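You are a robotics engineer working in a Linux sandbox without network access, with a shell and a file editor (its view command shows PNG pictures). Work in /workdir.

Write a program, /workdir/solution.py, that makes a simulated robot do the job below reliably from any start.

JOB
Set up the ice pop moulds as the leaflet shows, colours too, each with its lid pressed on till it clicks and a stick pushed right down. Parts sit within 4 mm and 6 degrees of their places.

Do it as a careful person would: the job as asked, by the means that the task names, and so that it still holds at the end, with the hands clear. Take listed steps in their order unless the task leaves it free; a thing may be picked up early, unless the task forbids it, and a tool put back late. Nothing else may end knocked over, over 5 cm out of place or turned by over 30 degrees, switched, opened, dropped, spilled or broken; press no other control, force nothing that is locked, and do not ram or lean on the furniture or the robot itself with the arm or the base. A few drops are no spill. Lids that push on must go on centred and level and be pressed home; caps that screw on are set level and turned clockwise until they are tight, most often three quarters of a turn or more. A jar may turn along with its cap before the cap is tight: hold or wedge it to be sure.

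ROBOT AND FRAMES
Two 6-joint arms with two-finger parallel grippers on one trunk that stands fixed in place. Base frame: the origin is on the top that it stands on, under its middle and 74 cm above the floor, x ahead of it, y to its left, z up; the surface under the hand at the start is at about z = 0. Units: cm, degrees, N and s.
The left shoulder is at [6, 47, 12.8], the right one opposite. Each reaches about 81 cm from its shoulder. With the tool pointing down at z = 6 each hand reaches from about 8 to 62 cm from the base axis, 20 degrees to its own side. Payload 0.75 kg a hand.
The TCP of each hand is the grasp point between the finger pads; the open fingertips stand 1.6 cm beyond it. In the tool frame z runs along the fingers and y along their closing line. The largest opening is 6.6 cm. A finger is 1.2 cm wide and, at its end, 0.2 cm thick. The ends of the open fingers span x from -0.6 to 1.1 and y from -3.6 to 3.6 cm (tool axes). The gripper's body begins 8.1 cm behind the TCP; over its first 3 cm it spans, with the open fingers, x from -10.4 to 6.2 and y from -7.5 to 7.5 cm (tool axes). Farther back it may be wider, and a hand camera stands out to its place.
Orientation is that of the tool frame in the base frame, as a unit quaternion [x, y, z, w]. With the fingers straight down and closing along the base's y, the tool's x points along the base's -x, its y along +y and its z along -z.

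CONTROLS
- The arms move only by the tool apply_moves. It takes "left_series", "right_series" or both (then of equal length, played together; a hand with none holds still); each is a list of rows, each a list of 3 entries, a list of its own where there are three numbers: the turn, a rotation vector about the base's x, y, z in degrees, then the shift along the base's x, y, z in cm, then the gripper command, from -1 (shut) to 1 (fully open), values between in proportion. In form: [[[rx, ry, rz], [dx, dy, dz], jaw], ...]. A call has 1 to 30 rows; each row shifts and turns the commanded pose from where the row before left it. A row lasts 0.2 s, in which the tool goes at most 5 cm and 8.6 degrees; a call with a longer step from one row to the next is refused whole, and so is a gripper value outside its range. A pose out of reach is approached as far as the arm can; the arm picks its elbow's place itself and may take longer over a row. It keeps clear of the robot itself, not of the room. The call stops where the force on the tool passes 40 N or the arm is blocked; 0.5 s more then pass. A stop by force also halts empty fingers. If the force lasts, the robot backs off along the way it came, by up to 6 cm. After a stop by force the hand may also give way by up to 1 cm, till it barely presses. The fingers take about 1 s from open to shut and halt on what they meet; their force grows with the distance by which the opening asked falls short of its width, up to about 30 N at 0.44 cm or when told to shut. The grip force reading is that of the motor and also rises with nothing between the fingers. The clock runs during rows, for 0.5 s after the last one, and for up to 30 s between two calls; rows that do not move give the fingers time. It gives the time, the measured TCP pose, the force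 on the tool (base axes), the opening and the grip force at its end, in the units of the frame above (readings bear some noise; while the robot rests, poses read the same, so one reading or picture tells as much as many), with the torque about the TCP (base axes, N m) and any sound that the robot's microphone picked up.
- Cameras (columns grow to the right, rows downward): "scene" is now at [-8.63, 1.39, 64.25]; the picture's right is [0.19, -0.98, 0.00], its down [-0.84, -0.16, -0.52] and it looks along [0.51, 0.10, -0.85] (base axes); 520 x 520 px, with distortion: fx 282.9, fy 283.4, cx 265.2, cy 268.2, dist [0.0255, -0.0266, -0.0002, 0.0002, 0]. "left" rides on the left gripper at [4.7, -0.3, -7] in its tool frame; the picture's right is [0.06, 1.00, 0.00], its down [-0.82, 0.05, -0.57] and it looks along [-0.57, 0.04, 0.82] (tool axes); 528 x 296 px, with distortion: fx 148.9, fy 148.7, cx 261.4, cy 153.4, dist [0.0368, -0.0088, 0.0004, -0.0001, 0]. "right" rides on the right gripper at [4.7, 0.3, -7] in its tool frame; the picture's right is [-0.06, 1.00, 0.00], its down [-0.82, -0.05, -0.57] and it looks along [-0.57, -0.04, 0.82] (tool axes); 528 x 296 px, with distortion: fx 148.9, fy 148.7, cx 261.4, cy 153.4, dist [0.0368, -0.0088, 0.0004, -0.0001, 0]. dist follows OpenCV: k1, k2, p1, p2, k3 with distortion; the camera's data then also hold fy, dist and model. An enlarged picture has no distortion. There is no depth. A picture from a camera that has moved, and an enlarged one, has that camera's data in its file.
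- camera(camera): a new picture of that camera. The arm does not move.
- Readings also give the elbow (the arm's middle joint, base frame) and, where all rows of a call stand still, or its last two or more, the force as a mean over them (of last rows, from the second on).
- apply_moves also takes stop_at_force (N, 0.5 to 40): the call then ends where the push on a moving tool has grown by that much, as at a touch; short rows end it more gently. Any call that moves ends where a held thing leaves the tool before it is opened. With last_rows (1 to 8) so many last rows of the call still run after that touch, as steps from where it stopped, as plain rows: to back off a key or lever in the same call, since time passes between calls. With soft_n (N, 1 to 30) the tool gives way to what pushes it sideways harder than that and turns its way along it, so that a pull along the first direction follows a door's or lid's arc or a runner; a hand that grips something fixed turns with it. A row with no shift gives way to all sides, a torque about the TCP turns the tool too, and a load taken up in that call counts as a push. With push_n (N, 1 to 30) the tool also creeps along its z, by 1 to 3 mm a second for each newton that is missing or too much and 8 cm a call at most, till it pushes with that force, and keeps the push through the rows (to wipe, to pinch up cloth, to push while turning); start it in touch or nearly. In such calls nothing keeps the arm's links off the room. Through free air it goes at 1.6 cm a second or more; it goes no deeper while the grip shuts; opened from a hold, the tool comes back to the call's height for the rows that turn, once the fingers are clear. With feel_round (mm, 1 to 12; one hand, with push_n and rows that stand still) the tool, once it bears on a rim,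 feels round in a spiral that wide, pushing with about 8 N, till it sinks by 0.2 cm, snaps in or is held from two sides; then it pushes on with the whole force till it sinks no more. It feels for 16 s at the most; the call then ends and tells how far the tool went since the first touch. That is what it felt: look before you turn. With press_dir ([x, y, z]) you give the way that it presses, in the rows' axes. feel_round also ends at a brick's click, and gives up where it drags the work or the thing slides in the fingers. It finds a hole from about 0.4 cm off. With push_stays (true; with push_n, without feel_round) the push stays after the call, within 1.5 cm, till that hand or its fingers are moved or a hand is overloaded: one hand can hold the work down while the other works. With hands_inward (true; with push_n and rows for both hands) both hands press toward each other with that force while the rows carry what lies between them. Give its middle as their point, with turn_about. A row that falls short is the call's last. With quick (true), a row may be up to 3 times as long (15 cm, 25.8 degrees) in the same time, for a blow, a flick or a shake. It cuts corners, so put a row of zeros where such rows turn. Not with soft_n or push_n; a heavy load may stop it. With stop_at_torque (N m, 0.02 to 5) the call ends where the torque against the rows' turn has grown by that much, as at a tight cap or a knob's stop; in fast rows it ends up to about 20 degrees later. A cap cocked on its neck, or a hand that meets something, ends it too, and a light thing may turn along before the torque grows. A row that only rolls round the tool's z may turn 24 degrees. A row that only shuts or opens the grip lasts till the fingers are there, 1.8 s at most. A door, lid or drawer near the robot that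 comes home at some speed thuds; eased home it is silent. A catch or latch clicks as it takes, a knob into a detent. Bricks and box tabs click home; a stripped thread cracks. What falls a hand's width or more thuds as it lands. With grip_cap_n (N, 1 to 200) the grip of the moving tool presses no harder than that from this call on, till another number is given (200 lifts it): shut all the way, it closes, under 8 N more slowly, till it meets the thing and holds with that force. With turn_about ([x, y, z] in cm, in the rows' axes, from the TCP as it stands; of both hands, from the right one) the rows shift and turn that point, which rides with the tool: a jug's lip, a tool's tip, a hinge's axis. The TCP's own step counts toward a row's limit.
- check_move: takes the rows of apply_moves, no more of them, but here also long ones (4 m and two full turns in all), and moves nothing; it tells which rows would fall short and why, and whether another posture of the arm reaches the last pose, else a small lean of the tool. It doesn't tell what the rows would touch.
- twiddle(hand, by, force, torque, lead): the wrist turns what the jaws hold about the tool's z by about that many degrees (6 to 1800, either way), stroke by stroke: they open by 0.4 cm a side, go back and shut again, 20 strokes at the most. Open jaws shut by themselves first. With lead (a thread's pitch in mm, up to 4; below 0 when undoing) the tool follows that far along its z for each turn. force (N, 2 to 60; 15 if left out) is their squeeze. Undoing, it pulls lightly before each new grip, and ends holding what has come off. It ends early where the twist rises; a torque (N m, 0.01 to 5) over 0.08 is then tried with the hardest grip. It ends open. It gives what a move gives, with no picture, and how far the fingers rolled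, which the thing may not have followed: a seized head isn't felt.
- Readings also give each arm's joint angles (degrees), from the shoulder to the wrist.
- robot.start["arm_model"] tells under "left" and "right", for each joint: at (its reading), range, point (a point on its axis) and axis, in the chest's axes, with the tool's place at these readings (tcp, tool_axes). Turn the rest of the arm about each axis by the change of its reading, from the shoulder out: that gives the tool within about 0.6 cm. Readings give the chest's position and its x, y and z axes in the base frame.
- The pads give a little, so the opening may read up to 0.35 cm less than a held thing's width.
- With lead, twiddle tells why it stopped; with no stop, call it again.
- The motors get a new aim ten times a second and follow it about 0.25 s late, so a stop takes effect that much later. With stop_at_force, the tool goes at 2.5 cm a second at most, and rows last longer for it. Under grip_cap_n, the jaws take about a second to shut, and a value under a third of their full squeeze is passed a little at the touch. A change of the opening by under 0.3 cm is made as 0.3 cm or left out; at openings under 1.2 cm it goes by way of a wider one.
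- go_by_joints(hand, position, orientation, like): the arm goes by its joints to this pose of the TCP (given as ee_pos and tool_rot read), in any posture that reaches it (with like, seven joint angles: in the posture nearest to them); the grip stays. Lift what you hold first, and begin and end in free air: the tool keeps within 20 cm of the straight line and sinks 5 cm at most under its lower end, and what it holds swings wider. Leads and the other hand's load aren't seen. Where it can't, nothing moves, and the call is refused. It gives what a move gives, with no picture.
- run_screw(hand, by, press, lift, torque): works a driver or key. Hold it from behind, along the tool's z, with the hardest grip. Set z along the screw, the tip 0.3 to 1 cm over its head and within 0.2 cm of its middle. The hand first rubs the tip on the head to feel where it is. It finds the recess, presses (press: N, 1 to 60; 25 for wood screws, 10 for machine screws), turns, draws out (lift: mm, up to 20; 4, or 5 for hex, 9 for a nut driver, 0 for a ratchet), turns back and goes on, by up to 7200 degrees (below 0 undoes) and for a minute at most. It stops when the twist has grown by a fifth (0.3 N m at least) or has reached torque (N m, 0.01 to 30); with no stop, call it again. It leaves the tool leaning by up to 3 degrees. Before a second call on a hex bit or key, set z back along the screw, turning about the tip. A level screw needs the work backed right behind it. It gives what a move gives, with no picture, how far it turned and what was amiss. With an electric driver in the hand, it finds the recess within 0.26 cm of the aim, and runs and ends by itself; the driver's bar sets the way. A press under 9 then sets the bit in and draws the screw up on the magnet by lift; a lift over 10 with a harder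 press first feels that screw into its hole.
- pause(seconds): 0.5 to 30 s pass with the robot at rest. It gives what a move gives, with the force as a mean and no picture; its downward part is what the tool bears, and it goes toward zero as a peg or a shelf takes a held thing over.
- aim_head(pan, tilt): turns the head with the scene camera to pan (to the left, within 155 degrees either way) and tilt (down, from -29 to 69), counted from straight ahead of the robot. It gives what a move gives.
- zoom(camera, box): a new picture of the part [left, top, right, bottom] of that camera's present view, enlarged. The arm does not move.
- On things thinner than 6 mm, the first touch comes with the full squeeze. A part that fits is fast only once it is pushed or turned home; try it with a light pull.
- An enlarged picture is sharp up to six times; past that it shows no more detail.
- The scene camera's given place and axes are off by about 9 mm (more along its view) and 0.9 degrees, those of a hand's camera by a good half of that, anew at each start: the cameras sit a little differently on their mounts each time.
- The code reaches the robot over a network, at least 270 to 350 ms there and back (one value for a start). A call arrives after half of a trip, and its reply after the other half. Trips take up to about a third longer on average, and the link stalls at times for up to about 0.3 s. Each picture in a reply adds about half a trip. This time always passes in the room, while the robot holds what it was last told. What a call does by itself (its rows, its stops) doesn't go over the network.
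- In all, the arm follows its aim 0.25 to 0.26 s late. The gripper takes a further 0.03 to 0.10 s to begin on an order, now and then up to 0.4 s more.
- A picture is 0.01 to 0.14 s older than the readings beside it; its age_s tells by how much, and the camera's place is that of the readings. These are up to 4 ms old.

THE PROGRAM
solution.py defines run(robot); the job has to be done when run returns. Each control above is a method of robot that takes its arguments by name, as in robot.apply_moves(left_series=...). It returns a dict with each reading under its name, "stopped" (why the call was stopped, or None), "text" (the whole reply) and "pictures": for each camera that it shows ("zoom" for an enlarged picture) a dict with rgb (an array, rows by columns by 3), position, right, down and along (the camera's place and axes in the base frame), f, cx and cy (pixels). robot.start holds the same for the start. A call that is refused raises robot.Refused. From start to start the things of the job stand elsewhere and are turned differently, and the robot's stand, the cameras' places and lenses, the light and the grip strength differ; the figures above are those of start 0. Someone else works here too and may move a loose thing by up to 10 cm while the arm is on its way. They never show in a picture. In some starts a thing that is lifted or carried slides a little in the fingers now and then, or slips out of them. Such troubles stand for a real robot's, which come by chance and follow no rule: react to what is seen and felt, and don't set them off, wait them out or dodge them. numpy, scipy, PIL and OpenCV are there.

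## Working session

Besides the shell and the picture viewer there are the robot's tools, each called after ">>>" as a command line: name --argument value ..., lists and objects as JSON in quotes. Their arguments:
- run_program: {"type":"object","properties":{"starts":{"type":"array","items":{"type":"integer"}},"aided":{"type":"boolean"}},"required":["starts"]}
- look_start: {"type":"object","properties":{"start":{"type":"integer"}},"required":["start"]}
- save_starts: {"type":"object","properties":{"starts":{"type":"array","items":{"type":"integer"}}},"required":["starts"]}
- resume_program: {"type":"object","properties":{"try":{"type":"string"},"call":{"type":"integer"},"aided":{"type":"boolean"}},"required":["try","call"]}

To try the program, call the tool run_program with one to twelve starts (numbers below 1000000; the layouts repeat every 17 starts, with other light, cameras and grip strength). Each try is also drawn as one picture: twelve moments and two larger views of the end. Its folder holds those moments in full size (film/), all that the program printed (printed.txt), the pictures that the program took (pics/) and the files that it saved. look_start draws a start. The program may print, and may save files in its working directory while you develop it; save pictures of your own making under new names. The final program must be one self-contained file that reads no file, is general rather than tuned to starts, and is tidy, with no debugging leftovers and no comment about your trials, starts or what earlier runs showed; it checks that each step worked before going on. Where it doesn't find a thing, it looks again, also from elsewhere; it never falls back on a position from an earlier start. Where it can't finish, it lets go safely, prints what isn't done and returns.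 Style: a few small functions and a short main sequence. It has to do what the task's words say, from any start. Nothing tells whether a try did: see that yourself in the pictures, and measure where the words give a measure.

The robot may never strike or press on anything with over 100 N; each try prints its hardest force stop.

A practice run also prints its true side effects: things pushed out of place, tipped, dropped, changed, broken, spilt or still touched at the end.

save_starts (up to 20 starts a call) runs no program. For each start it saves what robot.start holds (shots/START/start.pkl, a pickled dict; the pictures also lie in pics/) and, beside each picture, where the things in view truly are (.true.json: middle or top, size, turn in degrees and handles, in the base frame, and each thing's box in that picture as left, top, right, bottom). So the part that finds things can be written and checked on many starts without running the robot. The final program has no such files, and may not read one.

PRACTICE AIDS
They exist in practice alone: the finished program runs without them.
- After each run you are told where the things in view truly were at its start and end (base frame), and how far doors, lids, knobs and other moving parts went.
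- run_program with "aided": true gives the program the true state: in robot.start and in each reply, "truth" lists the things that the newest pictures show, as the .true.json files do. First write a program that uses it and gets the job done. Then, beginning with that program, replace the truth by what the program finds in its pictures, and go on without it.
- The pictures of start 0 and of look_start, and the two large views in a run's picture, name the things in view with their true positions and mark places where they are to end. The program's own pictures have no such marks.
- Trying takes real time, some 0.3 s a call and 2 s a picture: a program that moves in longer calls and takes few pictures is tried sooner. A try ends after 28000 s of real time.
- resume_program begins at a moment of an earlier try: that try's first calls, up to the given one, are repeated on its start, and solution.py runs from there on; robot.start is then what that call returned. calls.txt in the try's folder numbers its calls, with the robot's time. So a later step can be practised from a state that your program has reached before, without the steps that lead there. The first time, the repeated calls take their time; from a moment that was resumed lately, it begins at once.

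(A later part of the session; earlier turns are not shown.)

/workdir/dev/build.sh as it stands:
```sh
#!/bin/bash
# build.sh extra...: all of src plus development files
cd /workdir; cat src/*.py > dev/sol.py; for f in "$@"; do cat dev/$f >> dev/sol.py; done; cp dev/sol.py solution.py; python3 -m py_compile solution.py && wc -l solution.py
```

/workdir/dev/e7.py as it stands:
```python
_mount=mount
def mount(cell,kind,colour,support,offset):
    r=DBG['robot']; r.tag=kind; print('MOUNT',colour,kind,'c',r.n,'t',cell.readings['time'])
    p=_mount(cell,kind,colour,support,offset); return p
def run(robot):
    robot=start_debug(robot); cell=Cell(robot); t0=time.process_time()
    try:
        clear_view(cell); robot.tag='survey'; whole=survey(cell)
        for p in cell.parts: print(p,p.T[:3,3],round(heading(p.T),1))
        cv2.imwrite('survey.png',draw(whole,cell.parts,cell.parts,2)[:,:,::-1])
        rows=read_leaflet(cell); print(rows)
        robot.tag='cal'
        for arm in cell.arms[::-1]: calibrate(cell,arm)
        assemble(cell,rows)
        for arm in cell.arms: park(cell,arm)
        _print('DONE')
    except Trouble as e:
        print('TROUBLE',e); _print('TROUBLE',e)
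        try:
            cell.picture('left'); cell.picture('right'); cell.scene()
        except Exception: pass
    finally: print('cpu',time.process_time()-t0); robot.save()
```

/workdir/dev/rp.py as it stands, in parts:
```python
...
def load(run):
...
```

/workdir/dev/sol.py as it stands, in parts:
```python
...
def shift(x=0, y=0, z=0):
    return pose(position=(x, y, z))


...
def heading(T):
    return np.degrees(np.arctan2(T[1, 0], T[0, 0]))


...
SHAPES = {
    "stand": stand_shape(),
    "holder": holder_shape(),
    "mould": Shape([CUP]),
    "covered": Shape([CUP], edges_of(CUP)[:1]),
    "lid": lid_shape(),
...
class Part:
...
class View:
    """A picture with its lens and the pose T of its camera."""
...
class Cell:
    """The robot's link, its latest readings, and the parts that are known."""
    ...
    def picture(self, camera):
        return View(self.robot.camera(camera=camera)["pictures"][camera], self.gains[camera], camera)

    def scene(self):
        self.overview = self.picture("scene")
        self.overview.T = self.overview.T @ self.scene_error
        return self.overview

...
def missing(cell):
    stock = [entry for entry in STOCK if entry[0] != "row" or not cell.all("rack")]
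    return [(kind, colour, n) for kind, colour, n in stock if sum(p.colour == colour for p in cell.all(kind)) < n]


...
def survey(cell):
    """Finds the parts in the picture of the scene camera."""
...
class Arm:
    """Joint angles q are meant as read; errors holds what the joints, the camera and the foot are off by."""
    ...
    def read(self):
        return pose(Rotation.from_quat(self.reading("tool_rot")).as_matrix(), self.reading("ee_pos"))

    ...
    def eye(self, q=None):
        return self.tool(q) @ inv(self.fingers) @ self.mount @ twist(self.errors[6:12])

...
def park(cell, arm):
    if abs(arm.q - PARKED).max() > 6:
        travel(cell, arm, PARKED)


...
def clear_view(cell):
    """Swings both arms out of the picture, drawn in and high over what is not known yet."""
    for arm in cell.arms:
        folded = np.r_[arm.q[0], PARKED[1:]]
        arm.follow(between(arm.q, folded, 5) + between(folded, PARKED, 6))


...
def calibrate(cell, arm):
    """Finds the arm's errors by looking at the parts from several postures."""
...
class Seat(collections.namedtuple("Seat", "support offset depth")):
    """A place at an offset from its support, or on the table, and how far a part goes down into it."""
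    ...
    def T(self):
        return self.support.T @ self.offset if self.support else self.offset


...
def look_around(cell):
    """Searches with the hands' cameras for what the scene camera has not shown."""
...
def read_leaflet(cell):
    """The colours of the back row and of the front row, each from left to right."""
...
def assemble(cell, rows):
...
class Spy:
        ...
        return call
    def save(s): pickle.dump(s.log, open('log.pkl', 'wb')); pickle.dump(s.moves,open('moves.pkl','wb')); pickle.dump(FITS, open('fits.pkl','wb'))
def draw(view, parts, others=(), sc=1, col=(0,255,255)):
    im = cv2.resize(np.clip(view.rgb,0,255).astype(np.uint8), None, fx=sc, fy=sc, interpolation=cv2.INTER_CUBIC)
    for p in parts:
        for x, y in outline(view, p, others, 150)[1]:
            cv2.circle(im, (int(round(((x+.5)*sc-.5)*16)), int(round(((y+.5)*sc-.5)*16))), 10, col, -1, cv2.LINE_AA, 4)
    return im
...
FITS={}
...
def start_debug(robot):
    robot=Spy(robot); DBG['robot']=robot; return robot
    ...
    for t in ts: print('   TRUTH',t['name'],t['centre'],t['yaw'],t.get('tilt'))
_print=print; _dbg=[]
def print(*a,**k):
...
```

```bash
cd /workdir; cat src/g_plan.py src/h_hands.py src/i_job.py
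```

```text
# ---------------------------------------------------------------- choosing a grasp and a route

Hold = collections.namedtuple("Hold", "height widths spare force lean")
HOLDS = {"holder": Hold(0.8, (0.8,), 2.7, 200, 15), "mould": Hold(MOULD - 1.7, (2.6, 4.5), 1.6, 12, 0),
         "lid": Hold(1.15, (1.3, 1.95), 1.6, 200, 0), "stick": Hold(STICK - 2.3, (0.2, 1.0), 1.6, 200, 0)}
HALF_TURNS = [np.eye(4), turn("z", 180)]
Grasp = collections.namedtuple("Grasp", "T width cost")
Plan = collections.namedtuple("Plan", "cost arm part grasp seat")
NO_PLAN = Plan(np.inf, None, None, None, None)


class Seat(collections.namedtuple("Seat", "support offset depth")):
    """A place at an offset from its support, or on the table, and how far a part goes down into it."""

    @property
    def T(self):
        return self.support.T @ self.offset if self.support else self.offset


def slot_of(lid):
    return Seat(lid, shift(z=-6.25), 8.4)


def occupant(cell, kind, seat):
    return next((p for p in cell.all(kind, True) if norm(p.T[:3, 3] - seat.T[:3, 3]) < 2), None)


def grasps(kind):
    """The tool's poses in the part's frame by which it can be held, the best first."""
    hold, found = HOLDS[kind], []
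    offsets = (0, -1.8) if kind == "holder" else (0,)
    for (across, width), yaw, lean, x in itertools.product(enumerate(hold.widths), (0, 180), range(-30, 61, 5), offsets):
        sine = np.sin(np.radians(lean))
        T = turn("z", yaw + 90 * across) @ pointing((x + 0.7 * sine, 0, hold.height + 0.7 * abs(sine)), 0, lean)
        found.append(Grasp(T @ shift(z=-TIP), width, across - x + ((lean - hold.lean) / 25) ** 2 + (lean < 0) * 0.2))
    return sorted(found, key=lambda grasp: grasp.cost)


def awkwardness(cell, arm, part, T, opening, rise):
    """The cost of a tool pose that is reached from straight above; infinite where it will not do."""
    ends = [T, shift(z=rise) @ T]
    if not all(arm.reaches(end) for end in ends):
        return np.inf
    path = [arm.solve(end) for end in ends]
    room = clearance(cell, arm, path, [part], opening, 0.45).min()
    margin = min(np.minimum(q - LIMITS[0], LIMITS[1] - q).min() for q in path)
    stretch = ramp(min(q[2] for q in path), 45, 25)
    return np.inf if room < 0.4 else 1.5 * ramp(room, 1.0, 0.4) + ramp(margin, 12, 0) + stretch


def lift_of(part):
    return part.seat.depth + 2 if part.seat else 4


def plan(cell, parts, seat, limit=np.inf):
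    """The cheapest arm, part, grasp and way round that bring one of the parts to the seat."""
    best, kind = NO_PLAN._replace(cost=limit), parts[0].kind
    for grasp, arm, flip in itertools.product(grasps(kind), cell.arms, HALF_TURNS):
        if grasp.cost >= best.cost:
            break
        cost = grasp.cost + awkwardness(cell, arm, None, seat.T @ flip @ grasp.T, grasp.width + 1.4, seat.depth + 2)
        for part in parts if cost < best.cost else ():
            total = cost + awkwardness(cell, arm, part, part.T @ grasp.T, grasp.width + HOLDS[kind].spare, lift_of(part))
            total += sum(tried.arm is arm and tried.part is part and gap(tried.grasp.T, grasp.T)[1] < 12 for tried in cell.failed)
            if total < best.cost:
                best = Plan(total, arm, part, grasp, seat._replace(offset=seat.offset @ flip))
    return best if best.arm else NO_PLAN


def free_spots(cell, part):
    """Seats on the table with room for the part and a hand, those that suit both arms first."""
    points = np.mgrid[12:50:3, -36:37:3, 9:10].reshape(3, -1).T.astype(float)
    others = [p for p in cell.parts + cell.fixtures if p is not part]
    room = distances(points * [1, 1, 0] + [0, 0, 1], others, table=False) - norm(part.shape.corners[:, :2], axis=1).max()
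    far = np.max([norm(points - arm.shoulder, axis=1) for arm in cell.arms], axis=0)
    order = np.argsort(far - 2 * np.minimum(room, 5))
    return [Seat(None, shift(*points[i, :2]) @ turn("z", 90), 0) for i in order if room[i] > 1.5][:12]


def route(cell, parts, seat):
    """The first leg of the best way to the seat: straight there, or to where the part can be taken anew."""
    best = plan(cell, parts, seat)
    if parts[0].kind == "stick":
        extra, stops = 3, [slot_of(lid) for lid in cell.all("lid", True) if lid is not seat.support]
        stops = [stop for stop in stops if not occupant(cell, "stick", stop)]
    else:
        extra, stops = 2, free_spots(cell, parts[0])
    for stop in stops:
        second = plan(cell, [parts[0].at(stop.T)], seat, best.cost - extra)
        first = plan(cell, parts, stop, best.cost - extra - second.cost)
        if first.arm:
            best = first._replace(cost=first.cost + second.cost + extra)
    if not best.arm:
        raise Trouble(f"no hand can bring the {parts[0]} to its place")
    return best


# ---------------------------------------------------------------- taking and letting go

def regard(cell, arm, views=None):
    """Measures how the held part lies in the fingers."""
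    part = arm.held
    views = views or [arm.look(corners(part, margin=0.5))]
    tool = arm.tool(arm.seen_from)
    part.T = tool @ arm.grip
    if not arm.grips() or not track(views, [part], [0.3, 0.1, 0.3, 1, 4, 1], cell.parts, tool, 0.5):
        raise Trouble(f"the {part} is not in the fingers as it was")
    arm.grip = inv(tool) @ part.T


def approach(cell, arm, part, grasp):
    """Brings the open fingers round the part, looking at it on the way."""
    if part.kind == "stick":
        looks = [(4.5, 5, [0.3, 0.3, 0.05, 1.5, 1.5, 2]), (2.9, 3.5, [0.1, 0.1, 0.05, 0.7, 0.7, 1])]
    else:
        looks = [(4.5, 0, [0.6, 0.6, 0.2, 0.5, 0.5, 5]), (2.6, 0, [0.2, 0.2, 0.1, 0.5, 0.5, 2])]
    for height, aside, sigma in looks:
        travel(cell, arm, arm.solve(shift(z=height) @ part.T @ grasp.T @ shift(y=aside)))
        if not track([arm.look(corners(part, margin=3 * sigma[0]))], [part], sigma, cell.parts):
            raise Trouble(f"the {part} is not where it was")
    if aside:
        arm.settle(shift(z=3.2) @ part.T @ grasp.T, 0.2)
    arm.follow(arm.line(shift(z=0.7) @ part.T @ grasp.T))
    arm.settle(part.T @ grasp.T, 0.15)


def pick(cell, arm, part, grasp):
    hold = HOLDS[part.kind]
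    arm.opening = grasp.width + hold.spare
    approach(cell, arm, part, grasp)
    if arm.jaws(0, grip_cap_n=hold.force) > grasp.width + 0.2:
        arm.follow(arm.line(shift(z=0.2) @ arm.tool()))
    print("   width", arm.reading("grip_width"), arm.reading("force"), untwist(inv(part.T @ grasp.T) @ arm.tool()))
    if not arm.grips(grasp.width):
        raise Trouble(f"the fingers missed the {part}")
    slack = untwist(inv(arm.tool()) @ part.T @ grasp.T) * [1, 0, 1, 0, 1, 0]  # the jaws centre and square the part
    arm.held, arm.grip, lift, part.seat = part, twist(slack) @ inv(grasp.T), lift_of(part), None
    arm.rise(lift)
    regard(cell, arm)


def let_go(arm):
    arm.jaws(arm.reading("grip_width") + 1.4)
    arm.held = None
    arm.rise(4)


def set_down(cell, arm, spot):
    part = arm.held
    travel(cell, arm, arm.solve(shift(z=3) @ spot @ inv(arm.grip)))
    with contextlib.suppress(Trouble):
        regard(cell, arm)
    arm.follow(arm.line(shift(z=1.5) @ spot @ inv(arm.grip)))
    arm.feel(shift(z=0.2) @ spot @ inv(arm.grip), 4, 0.3)
    arm.press(2)
    arm.ease()
    part.T = upright(part.T)
    let_go(arm)


# ---------------------------------------------------------------- seating a part

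def register(cell, view, seat):
    """Fits the assembly to a picture of the surroundings of the seat."""
    if not track([view], cell.assembly(), [0.3, 0.3, 0.15, 0.2, 0.2, 0.8], cell.parts, seat.T, 0.45):
        raise Trouble("the holder is not where it was")


def surroundings(seat):
    return put(seat.T, list(itertools.product((-4.5, 4.5), (-4.5, 4.5), [seat.depth])))


def side_view(cell, part, support):
    """An enlarged picture from the scene camera, lined up with the support; none where that is hidden."""
    view, mark = cell.zoom(cell.overview, corners(part, support, margin=1.5)), support.at(support.T)
    if not track([view], [mark], [0.2, 0.2, 0, 0, 0, 0], [p for p in cell.parts if p is not support], least=0.7):
        return []
    view.T = support.T @ inv(mark.T) @ view.T
    return [view]


def compare(cell, arm, seat):
    """Measures the held part and its seat, in the same pictures as far as can be."""
    part = arm.held
    if part.kind == "holder":
        if not still_there(cell, seat.support):
            raise Trouble("the stand is not where it was")
        return regard(cell, arm)
    views = [arm.look(np.r_[surroundings(seat), corners(part)])]
    register(cell, views[0], seat)
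    if part.kind == "stick":
        track(views, [seat.support], [0.1, 0.1, 0.03, 0.3, 0.3, 1], cell.parts)
        views += side_view(cell, part, seat.support)
    if part.kind != "mould":
        regard(cell, arm, views)


def over(arm, seat, height):
    """The tool's pose in which the held part is at a height over its seat."""
    return shift(z=height) @ seat.T @ inv(arm.grip)


def offside(part, seat):
    return untwist(inv(seat.T) @ part.T)


def line_up(cell, arm, seat):
    """Brings the held part just over its seat."""
    if arm.held.kind == "mould":  # it mirrors the holder, so it is measured beside it
        beside = np.copysign(10, put(inv(seat.support.T), arm.shoulder)[1]) - seat.offset[1, 3]
        travel(cell, arm, arm.solve(shift(*beside * seat.support.T[:3, 1]) @ over(arm, seat, seat.depth + 4.5)))
        regard(cell, arm)
    travel(cell, arm, arm.solve(over(arm, seat, seat.depth + 2)))
    for height in (1.1, 0.5):
        compare(cell, arm, seat)
        arm.follow(arm.line(over(arm, seat, seat.depth + height), 0.4))
    for _ in range(3):
        if norm(offside(arm.held, seat)[:2]) > 0.13:
            arm.follow(arm.line(over(arm, seat, seat.depth + 0.4), 0.4))
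    print("   over", offside(arm.held, seat))


def slide_in(arm, seat):
    """Lowers a mould or a stick, gently at first; tells whether it has gone down to the bottom."""
    steps = [(seat.depth - 1.5, 4, 0.2)] + [(h, 9, 0.5) for h in np.arange(0.3, seat.depth - 2, 2)[::-1]]
    for height, force, step in steps:
        free = arm.feel(over(arm, seat, height), force, step) or offside(arm.held, seat)[2] < 0.6
        free = free or arm.feel(over(arm, seat, height), force, step)
        print("   down", height, free, offside(arm.held, seat), arm.reading("force"))
        if not free and offside(arm.held, seat)[2] > 0.6:
            return False
    arm.press(2 if arm.held.kind == "mould" else 10, 8)
    arm.ease()
    print("   home", offside(arm.held, seat))
    return offside(arm.held, seat)[2] < 0.4


def drop_on_pins(arm, seat):
    arm.feel(over(arm, seat, 0.3), 5, 0.2)
    if offside(arm.held, seat)[2] > 0.55:
        arm.feel_round(6, 6)
    arm.press(3)
    arm.ease()
    print("   home", offside(arm.held, seat))
    return offside(arm.held, seat)[2] < 0.55


def snap_on(cell, arm, seat):
    cell.heard = ""
    arm.feel(over(arm, seat, 0.1), 5, 0.2)
    for force in (8, 14, 20, 25, 30, 30):
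        arm.press(force)
        print("   press", force, offside(arm.held, seat), arm.reading("force"), cell.heard)
        if "snap" in cell.heard or offside(arm.held, seat)[2] > 0.45:
            break
    arm.ease()
    return "snap" in cell.heard


def inspect(cell, arm, part, seat):
    """Checks that the part that was let go sits in its seat."""
    if part.kind == "stick":
        travel(cell, arm, max((arm.solve(arm.tool() @ shift(y=y)) for y in (-4, 4)), key=lambda q: q[2]))
    view = arm.look(None if part.kind == "holder" else np.r_[surroundings(seat), corners(part)])
    if part.kind != "holder":
        register(cell, view, seat)
        part.T = seat.T
    seen = track([view], [part], [0.2, 0.2, 0.1, 1, 1, 2], cell.parts)
    error = offside(part, seat)
    print("   inspect", seen, error)
    if not seen or error[2] > 0.45 or norm(error[:2]) > 1.2 or norm(error[3:]) > (2.5 if part.kind == "holder" else 5):
        raise Trouble(f"the {part} does not sit in its place")
    part.T, part.seat = seat.T @ upright(twist(error)), seat
    if part.kind == "holder":
        seat.support.T = part.T @ inv(seat.offset)
    if part.kind == "lid":
        seat.support.shape = SHAPES["covered"]


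def seat_part(cell, arm, seat):
    part = arm.held
    for _ in range(4):
        line_up(cell, arm, seat)
        if (drop_on_pins(arm, seat) if part.kind == "holder" else snap_on(cell, arm, seat) if part.kind == "lid"
                else slide_in(arm, seat)):
            let_go(arm)
            return inspect(cell, arm, part, seat)
        arm.rise(seat.depth + 2.5 - offside(part, seat)[2])
    raise Trouble(f"the {part} does not go into its place")


def carry(cell, leg):
    """Moves a part as planned."""
    print("plan", leg.part, leg.arm.name, round(leg.cost, 2), leg.grasp.width, round(leg.grasp.cost, 2), leg.seat.support)
    cell.failed.append(leg)
    pick(cell, leg.arm, leg.part, leg.grasp)
    if leg.seat.support:
        seat_part(cell, leg.arm, leg.seat)
    else:
        set_down(cell, leg.arm, leg.seat.T)
    cell.failed.pop()


# ---------------------------------------------------------------- after a mishap

def empty_hand(cell, arm):
    """Puts down what the hand still holds, and lifts it clear."""
    if arm.held and arm.grips():
        arm.rise(3)
        spots = [spot.T @ turn("z", yaw) for spot in free_spots(cell, arm.held) for yaw in range(0, 360, 45)]
        set_down(cell, arm, min(spots, key=lambda T: awkwardness(cell, arm, None, T @ inv(arm.grip), arm.opening, 4)))
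    elif arm.opening == 0:
        let_go(arm)
    if arm.tool()[2, 3] < 12:
        arm.rise(12 - arm.tool()[2, 3])


def look_around(cell):
    """Searches with the hands' cameras for what the scene camera has not shown."""
    for arm, (out, waist) in itertools.product(cell.arms, [(35, 60), (40, 20), (35, 100), (48, 50), (35, -15)]):
        if not missing(cell):
            return
        place = put(shift(*arm.shoulder[:2]) @ turn("z", arm.side * waist), [out, 0, 22])
        goal = arm.solve(pointing(place, arm.side * waist, -10))
        if clearance(cell, arm, [goal]).min() > 4:
            travel(cell, arm, goal)
            find(cell, arm.look())


def take_stock(cell):
    """Forgets the loose parts that are not where they were, and looks for them."""
    for arm in cell.arms:
        park(cell, arm)
    whole = cell.scene()
    cell.parts = [p for p in cell.parts if p.kind not in HOLDS or p.seat or still_there(cell, p)]
    find(cell, whole)
    look_around(cell)


def recover(cell):
    for arm in cell.arms:
        empty_hand(cell, arm)
    take_stock(cell)


# ---------------------------------------------------------------- the job

def read_leaflet(cell):
    """The colours of the back row and of the front row, each from left to right."""
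    sheet, rows = cell.one("leaflet").T @ SHEET, []
    for left in (0.5, 10.3):
        x, y = np.meshgrid(np.arange(left, left + 9.5, 0.1), np.arange(0.5, 7.5, 0.1))
        points = put(sheet, np.stack([x, y, 0 * x], -1))
        view = cell.zoom(cell.overview, points.reshape(-1, 3))
        panel = cv2.remap(view.rgb, view.pixels(points).astype(np.float32), None, cv2.INTER_LINEAR)
        strength = (1 - panel.min(2) / (panel.max(2) + 1)) ** 6
        weights = {c: (likeness(panel, c) * strength).sum(0) for c in COLOURS}
        print({c: (round(float(w.sum()), 1), int(gaussian_filter1d(w, 4).argmax())) for c, w in weights.items()})
        if min(w.sum() for w in weights.values()) < 2:
            raise Trouble("the leaflet cannot be read")
        rows.append(sorted(COLOURS, key=lambda c: gaussian_filter1d(weights[c], 4).argmax()))
    return rows


def mount(cell, kind, colour, seat):
    """Fills the seat with a part of that kind and colour, starting afresh after each mishap."""
    parts = []
    for _ in range(10):
        if occupant(cell, kind, seat):
            return occupant(cell, kind, seat)
        try:
            parts = parts or [p for p in cell.all(kind, False) if p.colour == colour]
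            if not parts:
                raise Trouble(f"no {colour} {kind} is to be seen")
            leg = route(cell, parts, seat)
            carry(cell, leg)
            parts = [leg.part]
        except Trouble as trouble:
            print(f"Trying again: {trouble}.")
            parts = []
            recover(cell)
    raise Trouble(f"a {colour} {kind} could not be put in its place")


def farthest_first(seats, arm):
    return sorted(seats, key=lambda seat: -norm(seat.T[:3, 3] - arm.shoulder))


def assemble(cell, rows):
    left, right = cell.arms
    holder = mount(cell, "holder", "blue", Seat(cell.one("stand"), shift(z=SHOULDER), 1.1))
    way = HALF_TURNS[int(holder.T[1, 0] > 0)]
    for colours, slots in zip(rows, (SLOTS[:3], SLOTS[3:])):
        seats = [Seat(holder, way @ shift(*slot, FLOOR - SHOULDER), 4.6) for slot in slots]
        for colour, seat in sorted(zip(colours, seats), key=lambda pair: -norm(pair[1].T[:3, 3] - left.shoulder)):
            mount(cell, "mould", colour, seat)
    for seat in farthest_first([Seat(mould, shift(z=6.6), 0.6) for mould in cell.all("mould", True)], right):
        mount(cell, "lid", "white", seat)
    for seat in farthest_first([slot_of(lid) for lid in cell.all("lid", True)], right):
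        mount(cell, "stick", "wood", seat)
```

```bash
cd /workdir; cat dev/lf.py dev/fm.py dev/rp.py dev/fake.py dev/tr.py dev/s18.py; ls runs | tail -40; cat runs/017_start104/printed.txt | head -30; ls runs/017_start104 | head -30
```

```text
import sys,cv2,glob
from show import mont
ims=[]
for a in sys.argv[3:]:
    run,*idx=a.split(':'); run=glob.glob(f'/workdir/runs/{run.replace("_","_start")}')[0]; fs=sorted(glob.glob(run+'/f???.jpg'))
    for i in idx or ['-1']:
        im=cv2.imread(fs[int(i)] if int(i)<0 else f'{run}/f{int(i):03d}.jpg')[:,:,::-1].copy(); cv2.putText(im,a.split(':')[0],(3,290),0,.5,(255,255,0),1); ims.append(im)
mont(ims,int(sys.argv[1]),sc=float(sys.argv[2]))
import sys,cv2,glob
from show import mont
run=sys.argv[1]; cols=int(sys.argv[2]); sc=float(sys.argv[3]); idx=[]
for a in sys.argv[4:]:
    if '-' in a: lo,hi=a.split('-'); idx+=range(int(lo),int(hi)+1)
    else: idx.append(int(a))
ims=[cv2.imread(f'/workdir/runs/{run}/f{i:03d}.jpg') for i in idx]; ims=[i[:,:,::-1] for i in ims if i is not None]
if len({i.shape for i in ims})>1: ims=[cv2.resize(i,None,fx=296/i.shape[0],fy=296/i.shape[0],interpolation=cv2.INTER_AREA) if 0 else i for i in ims]
mont(ims,cols,sc=sc)
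import sys; sys.path.insert(0,'/workdir/dev')
from sol import *
import sol
from show import mont
def load(run):
    L={l['n']:l for l in pickle.load(open(f'/workdir/runs/{run}/log.pkl','rb'))}
    F=pickle.load(open(f'/workdir/runs/{run}/fits.pkl','rb')); out={}
    for k,f in F.items():
        views=[]
        for n,T,g in f['views']:
            v=View(L[n]['pic'],g); v.T=T; v.cam=L[n]['cam']; v.truth=L[n]['truth']; views.append(v)
        out[k]=dict(f,views=views,parts=[Part(*p) for p in f['parts']],others=[Part(*p) for p in f['others']],k=k,run=run)
    return out
def redo(f,sigma=None,least=None):
    parts=[Part(p.kind,p.colour,p.T) for p in f['parts']]; others=[Part(p.kind,p.colour,p.T) for p in f['others']]
    sol._track(f['views'],parts,f['sigma'] if sigma is None else sigma,others,f['pivot'],0 if least is None else least)
    r=sol._fit(f['views'],parts,f['pivot'],[1e-4]*6,[int(2*min(f['views'][0].focal[0],700)/300+2)],others)
    return r,parts,others
def pic(f,r,moved,others,sc=1,i=0):
    im=draw_fit(f['views'][i],moved,others+moved,sc); cv2.putText(im,f"{f['run'][9:]}:{f['k']} {r.share:.2f} {r.count}",(3,14),0,.5,(255,255,0),1); return im
exec(open('/workdir/dev/df.py').read())
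from rp import *
from tr import truth
class Fake:
    def __init__(s,run,tag='survey'):
        L=pickle.load(open(f'/workdir/runs/{run}/log.pkl','rb')); s.src=[l['pic'] for l in L if l['tag']==tag and l['cam']=='scene']
        s.s=int(run.split('start')[1]); s.start=pickle.load(open(f'/workdir/shots/{s.s%17}/start.pkl','rb')); s.n=0
        s.start['pictures']['scene']=s.src[0]
    def camera(s,camera): return dict(pictures={camera:s.src[0]})
    def zoom(s,camera,box):
        s.n+=1; w=s.src[0]; k=520/(box[2]-box[0]); p=dict(w,f=w['f']*k,cx=(w['cx']-box[0])*k,cy=(w['cy']-box[1])*k); p.pop('dist'); p.pop('fy')
        v=View(p,1); y,x=np.mgrid[:520,:520]; P=put(v.T,np.stack([(x-p['cx'])/p['f'],(y-p['cy'])/p['f'],0*x+1],-1)*50); im=np.zeros((520,520,3),np.uint8)
        for q in sorted(s.src,key=lambda q:q['f']):
            sv=View(q,1); u=sv.pixels(P).astype(np.float32); m=sv.shows(u,1)
            if m.any(): im[m]=cv2.remap(q['rgb'],u,None,cv2.INTER_CUBIC)[m]
        return dict(pictures=dict(zoom=dict(p,rgb=im)))
def mapcheck(cell,s):
    tr=truth(s%17); A=[];B=[]
    for p in cell.parts:
        key={'holder':'holder','stand':'stand','mould':p.colour,'lid':'lid','stick':'pop stick'}.get(p.kind); c=[t for t in tr if key and key in t['name']]
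        if c:
            t=min(c,key=lambda t:norm(p.T[:2,3]-t['centre'][:2]))
            if norm(p.T[:2,3]-t['centre'][:2])<3: A.append(p.T[:2,3]);B.append(t['centre'][:2])
    A,B=np.array(A),np.array(B); a,b=A-A.mean(0),B-B.mean(0); u,_,v=np.linalg.svd(a.T@b); e=norm(a@u@v-b,axis=1)
    return f"n {len(A)} rms {np.sqrt((e**2).mean()):.2f} max {e.max():.2f} scale {norm(a)/norm(b):.3f}"
if __name__=='__main__':
    ims=[]
    for run in sys.argv[1:]:
        r=Fake(run); cell=Cell(r); t=time.process_time()
        try: w=survey(cell)
        except Trouble as e: print(e); w=cell.overview
        print(run,mapcheck(cell,r.s),dict(collections.Counter(p.kind for p in cell.parts)),untwist(cell.scene_error),'zooms',r.n,round(time.process_time()-t,1)); ims.append(draw(w,cell.parts,cell.parts,1.3)[100:560])
    mont(ims,3)
import json,glob
def truth(i):
    out=[]
    for c in ('scene','left','right'):
        for t in json.load(open(f'/workdir/shots/{i}/pics/000_{c}.true.json'))['things']:
            if not any(o['name']==t['name'] and o['centre']==t['centre'] for o in out): out.append(t)
    return out
if __name__=='__main__':
    for i in range(17):
        print('---',i)
        for t in sorted(truth(i),key=lambda t:t['name']):
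            if 'stick' in t['name'] and 0: continue
            print('  ',t['name'],t['centre'],t['yaw'],t['size'] if i==0 else '', [k for k in t if k not in('name','centre','size','yaw','tilt','foot_top_z','box')] or '')
from rp import *
from tr import truth
class R: pass
def world(s):
    r=R(); r.start=pickle.load(open(f'/workdir/shots/{s}/start.pkl','rb')); cell=Cell(r); tr=truth(s)
    def T(t,z=0): return shift(*t['centre'][:2],z)@turn('z',t['yaw'])
    for t in tr:
        n=t['name']
        for key,kind,col,z in [('stand','stand','steel',0),('holder','holder','blue',0),('block','rack','brown',0),('pop stick','stick','wood',.6),('lid','lid','white',0)]+[(c,'mould',c,0) for c in COLOURS]:
            if key in n and 'leaflet' not in n: cell.parts.append(Part(kind,col,T(t,z))); break
    return cell
if __name__=='__main__':
  for s in range(17):
    cell=world(s)
    if not cell.all('stand') or not cell.all('stick'): print(s,'missing'); continue
    S=cell.one('stand').T; h=plan(cell,cell.all('holder'),S@shift(z=5)) if cell.all('holder') else NO_PLAN
    cell.parts=[p for p in cell.parts if p.kind in('stand','rack','stick')]+[Part('holder','blue',S@shift(z=5))]
    lids=[Part('lid','white',S@shift(*c,7.4)) for c in SLOTS]; cell.parts+=lids+[Part('mould','pink',S@shift(*c,.8)) for c in SLOTS]; out=[]
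    for lid in farthest_first(lids,lambda p:p.middle,cell.arms[1]):
        p=plan(cell,cell.all('stick',False) or [st],lid.T@shift(z=-6.25))
        if p.arm: out.append(f"{p.arm.name[0]}{p.cost:.1f}/{np.degrees(np.arccos(-p.grasp.T[2,2])):.0f}{'e' if p.grasp.width>.5 else ''}"); st=p.part.at(p.part.T); p.part.T=p.goal; p.part.placed=True
        else: out.append('--'); cell.parts.append(Part('stick','wood',lid.T@shift(z=-6.25))); cell.parts[-1].placed=True
    print(s,'holder',round(h.cost,1),len(cell.all('stick')),*out)
008_start0
008_start13
008_start15
008_start16
008_start6
009_start0
009_start1
009_start15
010_start1
010_start4
010_start7
011_start12
011_start3
012_start12
012_start3
013_start12
013_start16
013_start3
013_start7
014_start12
014_start13
014_start3
014_start7
015_start3
016_start3
017_start102
017_start103
017_start104
017_start105
017_start106
017_start107
017_start108
017_start110
017_start111
017_start112
017_start116
017_start117
018_start7
019_start104
020_start117
TROUBLE the blue holder does not go into its place
calls.txt
dbg.txt
f001.jpg
f002.jpg
f003.jpg
f004.jpg
f005.jpg
f006.jpg
f007.jpg
f008.jpg
f009.jpg
f010.jpg
f011.jpg
f012.jpg
film
film.png
fits.pkl
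log.pkl
moves.pkl
pics
printed.txt
solution.py
survey.png
```

```bash
cd /workdir; python3 - <<'EOF'
s=open('dev/dbg.py').read()
s=s.replace("pickle.dump(FITS, open('fits.pkl','wb'))","pickle.dump(FITS, open('fits.pkl','wb')); pickle.dump(CK, open('ck.pkl','wb'))")
s=s[:s.index("_print=print")]
s+='''_print=print; _dbg=[]; CK={}
def print(*a,**k):
    if DBG['robot'] is None: return _print(*a,**k)
    if not _dbg: _dbg.append(open('dbg.txt','w'))
    _print(*a,file=_dbg[0],flush=True,**k)
    if a and isinstance(a[0],str) and a[0].startswith(('Trying','TROUBLE','DONE','Not done','Done')): _print(f"c{DBG['robot'].n}",*a)
def checkpoint(cell):
    ix=lambda p: None if p is None or p not in cell.parts else cell.parts.index(p)
    return dict(parts=[(p.kind,p.colour,p.T.copy(),p.shape is SHAPES['covered'],p.seat and (ix(p.seat.support),p.seat.offset,p.seat.depth)) for p in cell.parts],
        arms=[{k:copy.deepcopy(getattr(a,k)) for k in ('shoulder','mount','errors','play','opening','aim','fingers','seen_from')} for a in cell.arms],
        lens=[dict(size=a.lens.size,focal=a.lens.focal,centre=a.lens.centre,dist=a.lens.dist) for a in cell.arms],
        gains=cell.gains,scene_error=cell.scene_error,overview={k:getattr(cell.overview,k) for k in ('size','focal','centre','dist','T','read','camera')},rows=DBG.get('rows'))
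def restore(robot,ck):
    cell=Cell.__new__(Cell); cell.robot,cell.readings,cell.heard,cell.failed=robot,robot.start,'',[]
    cell.gains,cell.scene_error=ck['gains'],ck['scene_error']; cell.overview=View.__new__(View); cell.overview.__dict__.update(ck['overview'])
    cell.parts=[Part(*p[:3]) for p in ck['parts']]
    for p,c in zip(cell.parts,ck['parts']):
        if c[3]: p.shape=SHAPES['covered']
        if c[4]: p.seat=Seat(cell.parts[c[4][0]],*c[4][1:])
    cell.arms=[]
    for name,d,l in zip(('left','right'),ck['arms'],ck['lens']):
        a=Arm.__new__(Arm); a.__dict__.update(d); a.cell,a.name,a.side,a.held,a.grip=cell,name,1 if name=='right' else -1,None,None
        a.lens=View.__new__(View); a.lens.__dict__.update(l,camera=name); cell.arms.append(a)
    cell.fixtures=[Part("pole","black",np.eye(4))]+[Part("foot","black",shift(*arm.shoulder[:2])) for arm in cell.arms]
    DBG['rows']=ck['rows']; return cell
_carry=carry
def carry(cell,leg):
    r=DBG['robot']
    if r: r.tag=leg.part.kind; print('CARRY',leg.part,'c',r.n,'t',cell.readings['time']); CK[r.n]=checkpoint(cell)
    return _carry(cell,leg)
_recover=recover
def recover(cell,*a):
    r=DBG['robot']; DBG['rec']=DBG.get('rec',0)+1; r.tag='recover'
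    for n in ('left','right'): cell.picture(n)
    if DBG['rec']>DBG.get('maxrec',6): raise KeyboardInterrupt
    try: _recover(cell,*a)
    finally:
        cv2.imwrite(f"stock{DBG['rec']}.jpg",draw(cell.overview,cell.parts,cell.parts,2)[:,:,::-1]); print('   stock',dict(collections.Counter(p.kind for p in cell.parts)),'missing',missing(cell))
'''
open('dev/dbg.py','w').write(s)
open('dev/e7.py','w').write('''BLOB=None
def run(robot):
    robot=start_debug(robot); t0=time.process_time()
    try:
        if BLOB:
            import base64; cell=restore(robot,pickle.loads(base64.b64decode(BLOB))); rows=DBG['rows']
        else:
            cell=Cell(robot); clear_view(cell); robot.tag='survey'; whole=survey(cell)
            for p in cell.parts: print(p,p.T[:3,3],round(heading(p.T),1))
            cv2.imwrite('survey.png',draw(whole,cell.parts,cell.parts,2)[:,:,::-1])
            rows=DBG['rows']=read_leaflet(cell); print(rows)
            robot.tag='cal'
            for arm in cell.arms[::-1]: calibrate(cell,arm)
            look_around(cell)
        assemble(cell,rows)
        for arm in cell.arms: park(cell,arm)
        print('DONE')
    except (Trouble,KeyboardInterrupt) as e:
        print('TROUBLE',repr(e))
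        try:
            cell.picture('left'); cell.picture('right'); cell.scene()
        except Exception: pass
    finally: print('cpu',time.process_time()-t0); robot.save()
''')
open('dev/resume.py','w').write('''import sys,pickle,base64,glob
run=glob.glob('/workdir/runs/'+sys.argv[1].replace('_','_start'))[0]; ck=pickle.load(open(run+'/ck.pkl','rb')); n=int(sys.argv[2])
s=open('/workdir/dev/sol.py').read().replace('BLOB=None','BLOB=%r'%base64.b64encode(pickle.dumps(ck[n])).decode())
open('/workdir/solution.py','w').write(s); print(run,n)
''')
EOF
dev/build.sh dbg.py e7.py; head -5 runs/017_start104/calls.txt; grep -c . runs/017_start104/calls.txt
```

```text
1387 solution.py
1 6.6 s apply_moves
2 12.7 s apply_moves
3 13.1 s camera
4 13.6 s zoom
5 14.3 s zoom
103
```

```bash
cd /workdir; cat > dev/lint.py <<'EOF'
import ast,sys,builtins,symtable,re
src=open(sys.argv[1]).read(); tree=ast.parse(src); top=symtable.symtable(src,'f','exec')
defined={s.get_name() for s in top.get_symbols() if s.is_assigned() or s.is_imported() or s.is_namespace()}|set(dir(builtins))
used=set()
def walk(t):
    for s in t.get_symbols():
        if s.is_referenced() and (s.is_global() or t is top):
            used.add(s.get_name())
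            if s.get_name() not in defined: print('undefined',s.get_name(),'in',t.get_name())
        if t is not top and t.get_type()=='function' and s.is_local() and not s.is_referenced() and not s.get_name().startswith(('_','.')) and not any(s.get_name() in c.get_identifiers() for c in t.get_children()): print('unused local',s.get_name(),'in',t.get_name())
    for c in t.get_children(): walk(c)
walk(top)
print('unused globals',sorted(defined-used-set(dir(builtins))))
attrs={n.attr for n in ast.walk(tree) if isinstance(n,ast.Attribute) and isinstance(n.ctx,ast.Load)}
for c in ast.walk(tree):
    if isinstance(c,ast.ClassDef):
        for f in c.body:
            if isinstance(f,ast.FunctionDef) and not f.name.startswith('__') and f.name not in attrs: print('unused method',c.name,f.name)
for i,l in enumerate(src.split('\n')):
    if len(l)>120: print('long',i+1,len(l))
EOF
cat src/*.py > /tmp/all.py; python3 dev/lint.py /tmp/all.py
```

```text
unused local length in prism
unused local width in prism
unused local radius in prism
unused local centre in prism
unused local x in stick_solid
unused local face in stick_solid
unused local least in blobs
unused local middles in blobs
unused local kind in all
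unused local placed in all
unused local colour in resting
unused local middle in resting
unused local cell in missing
unused local M in misfits
unused local y in balls
unused local wrist in balls
unused local ignore in clearance
unused local opening in clearance
unused local grid in load_clearance
unused local arm in locate_eye
unused local strength in read_leaflet
unused local way in assemble
unused globals ['Cell', 'assemble', 'calibrate', 'clear_view', 'read_leaflet', 'survey']
long 278 121
long 530 121
long 726 122
long 747 132
long 786 129
long 836 122
long 889 121
long 920 121
long 921 130
long 931 121
long 1151 122
```

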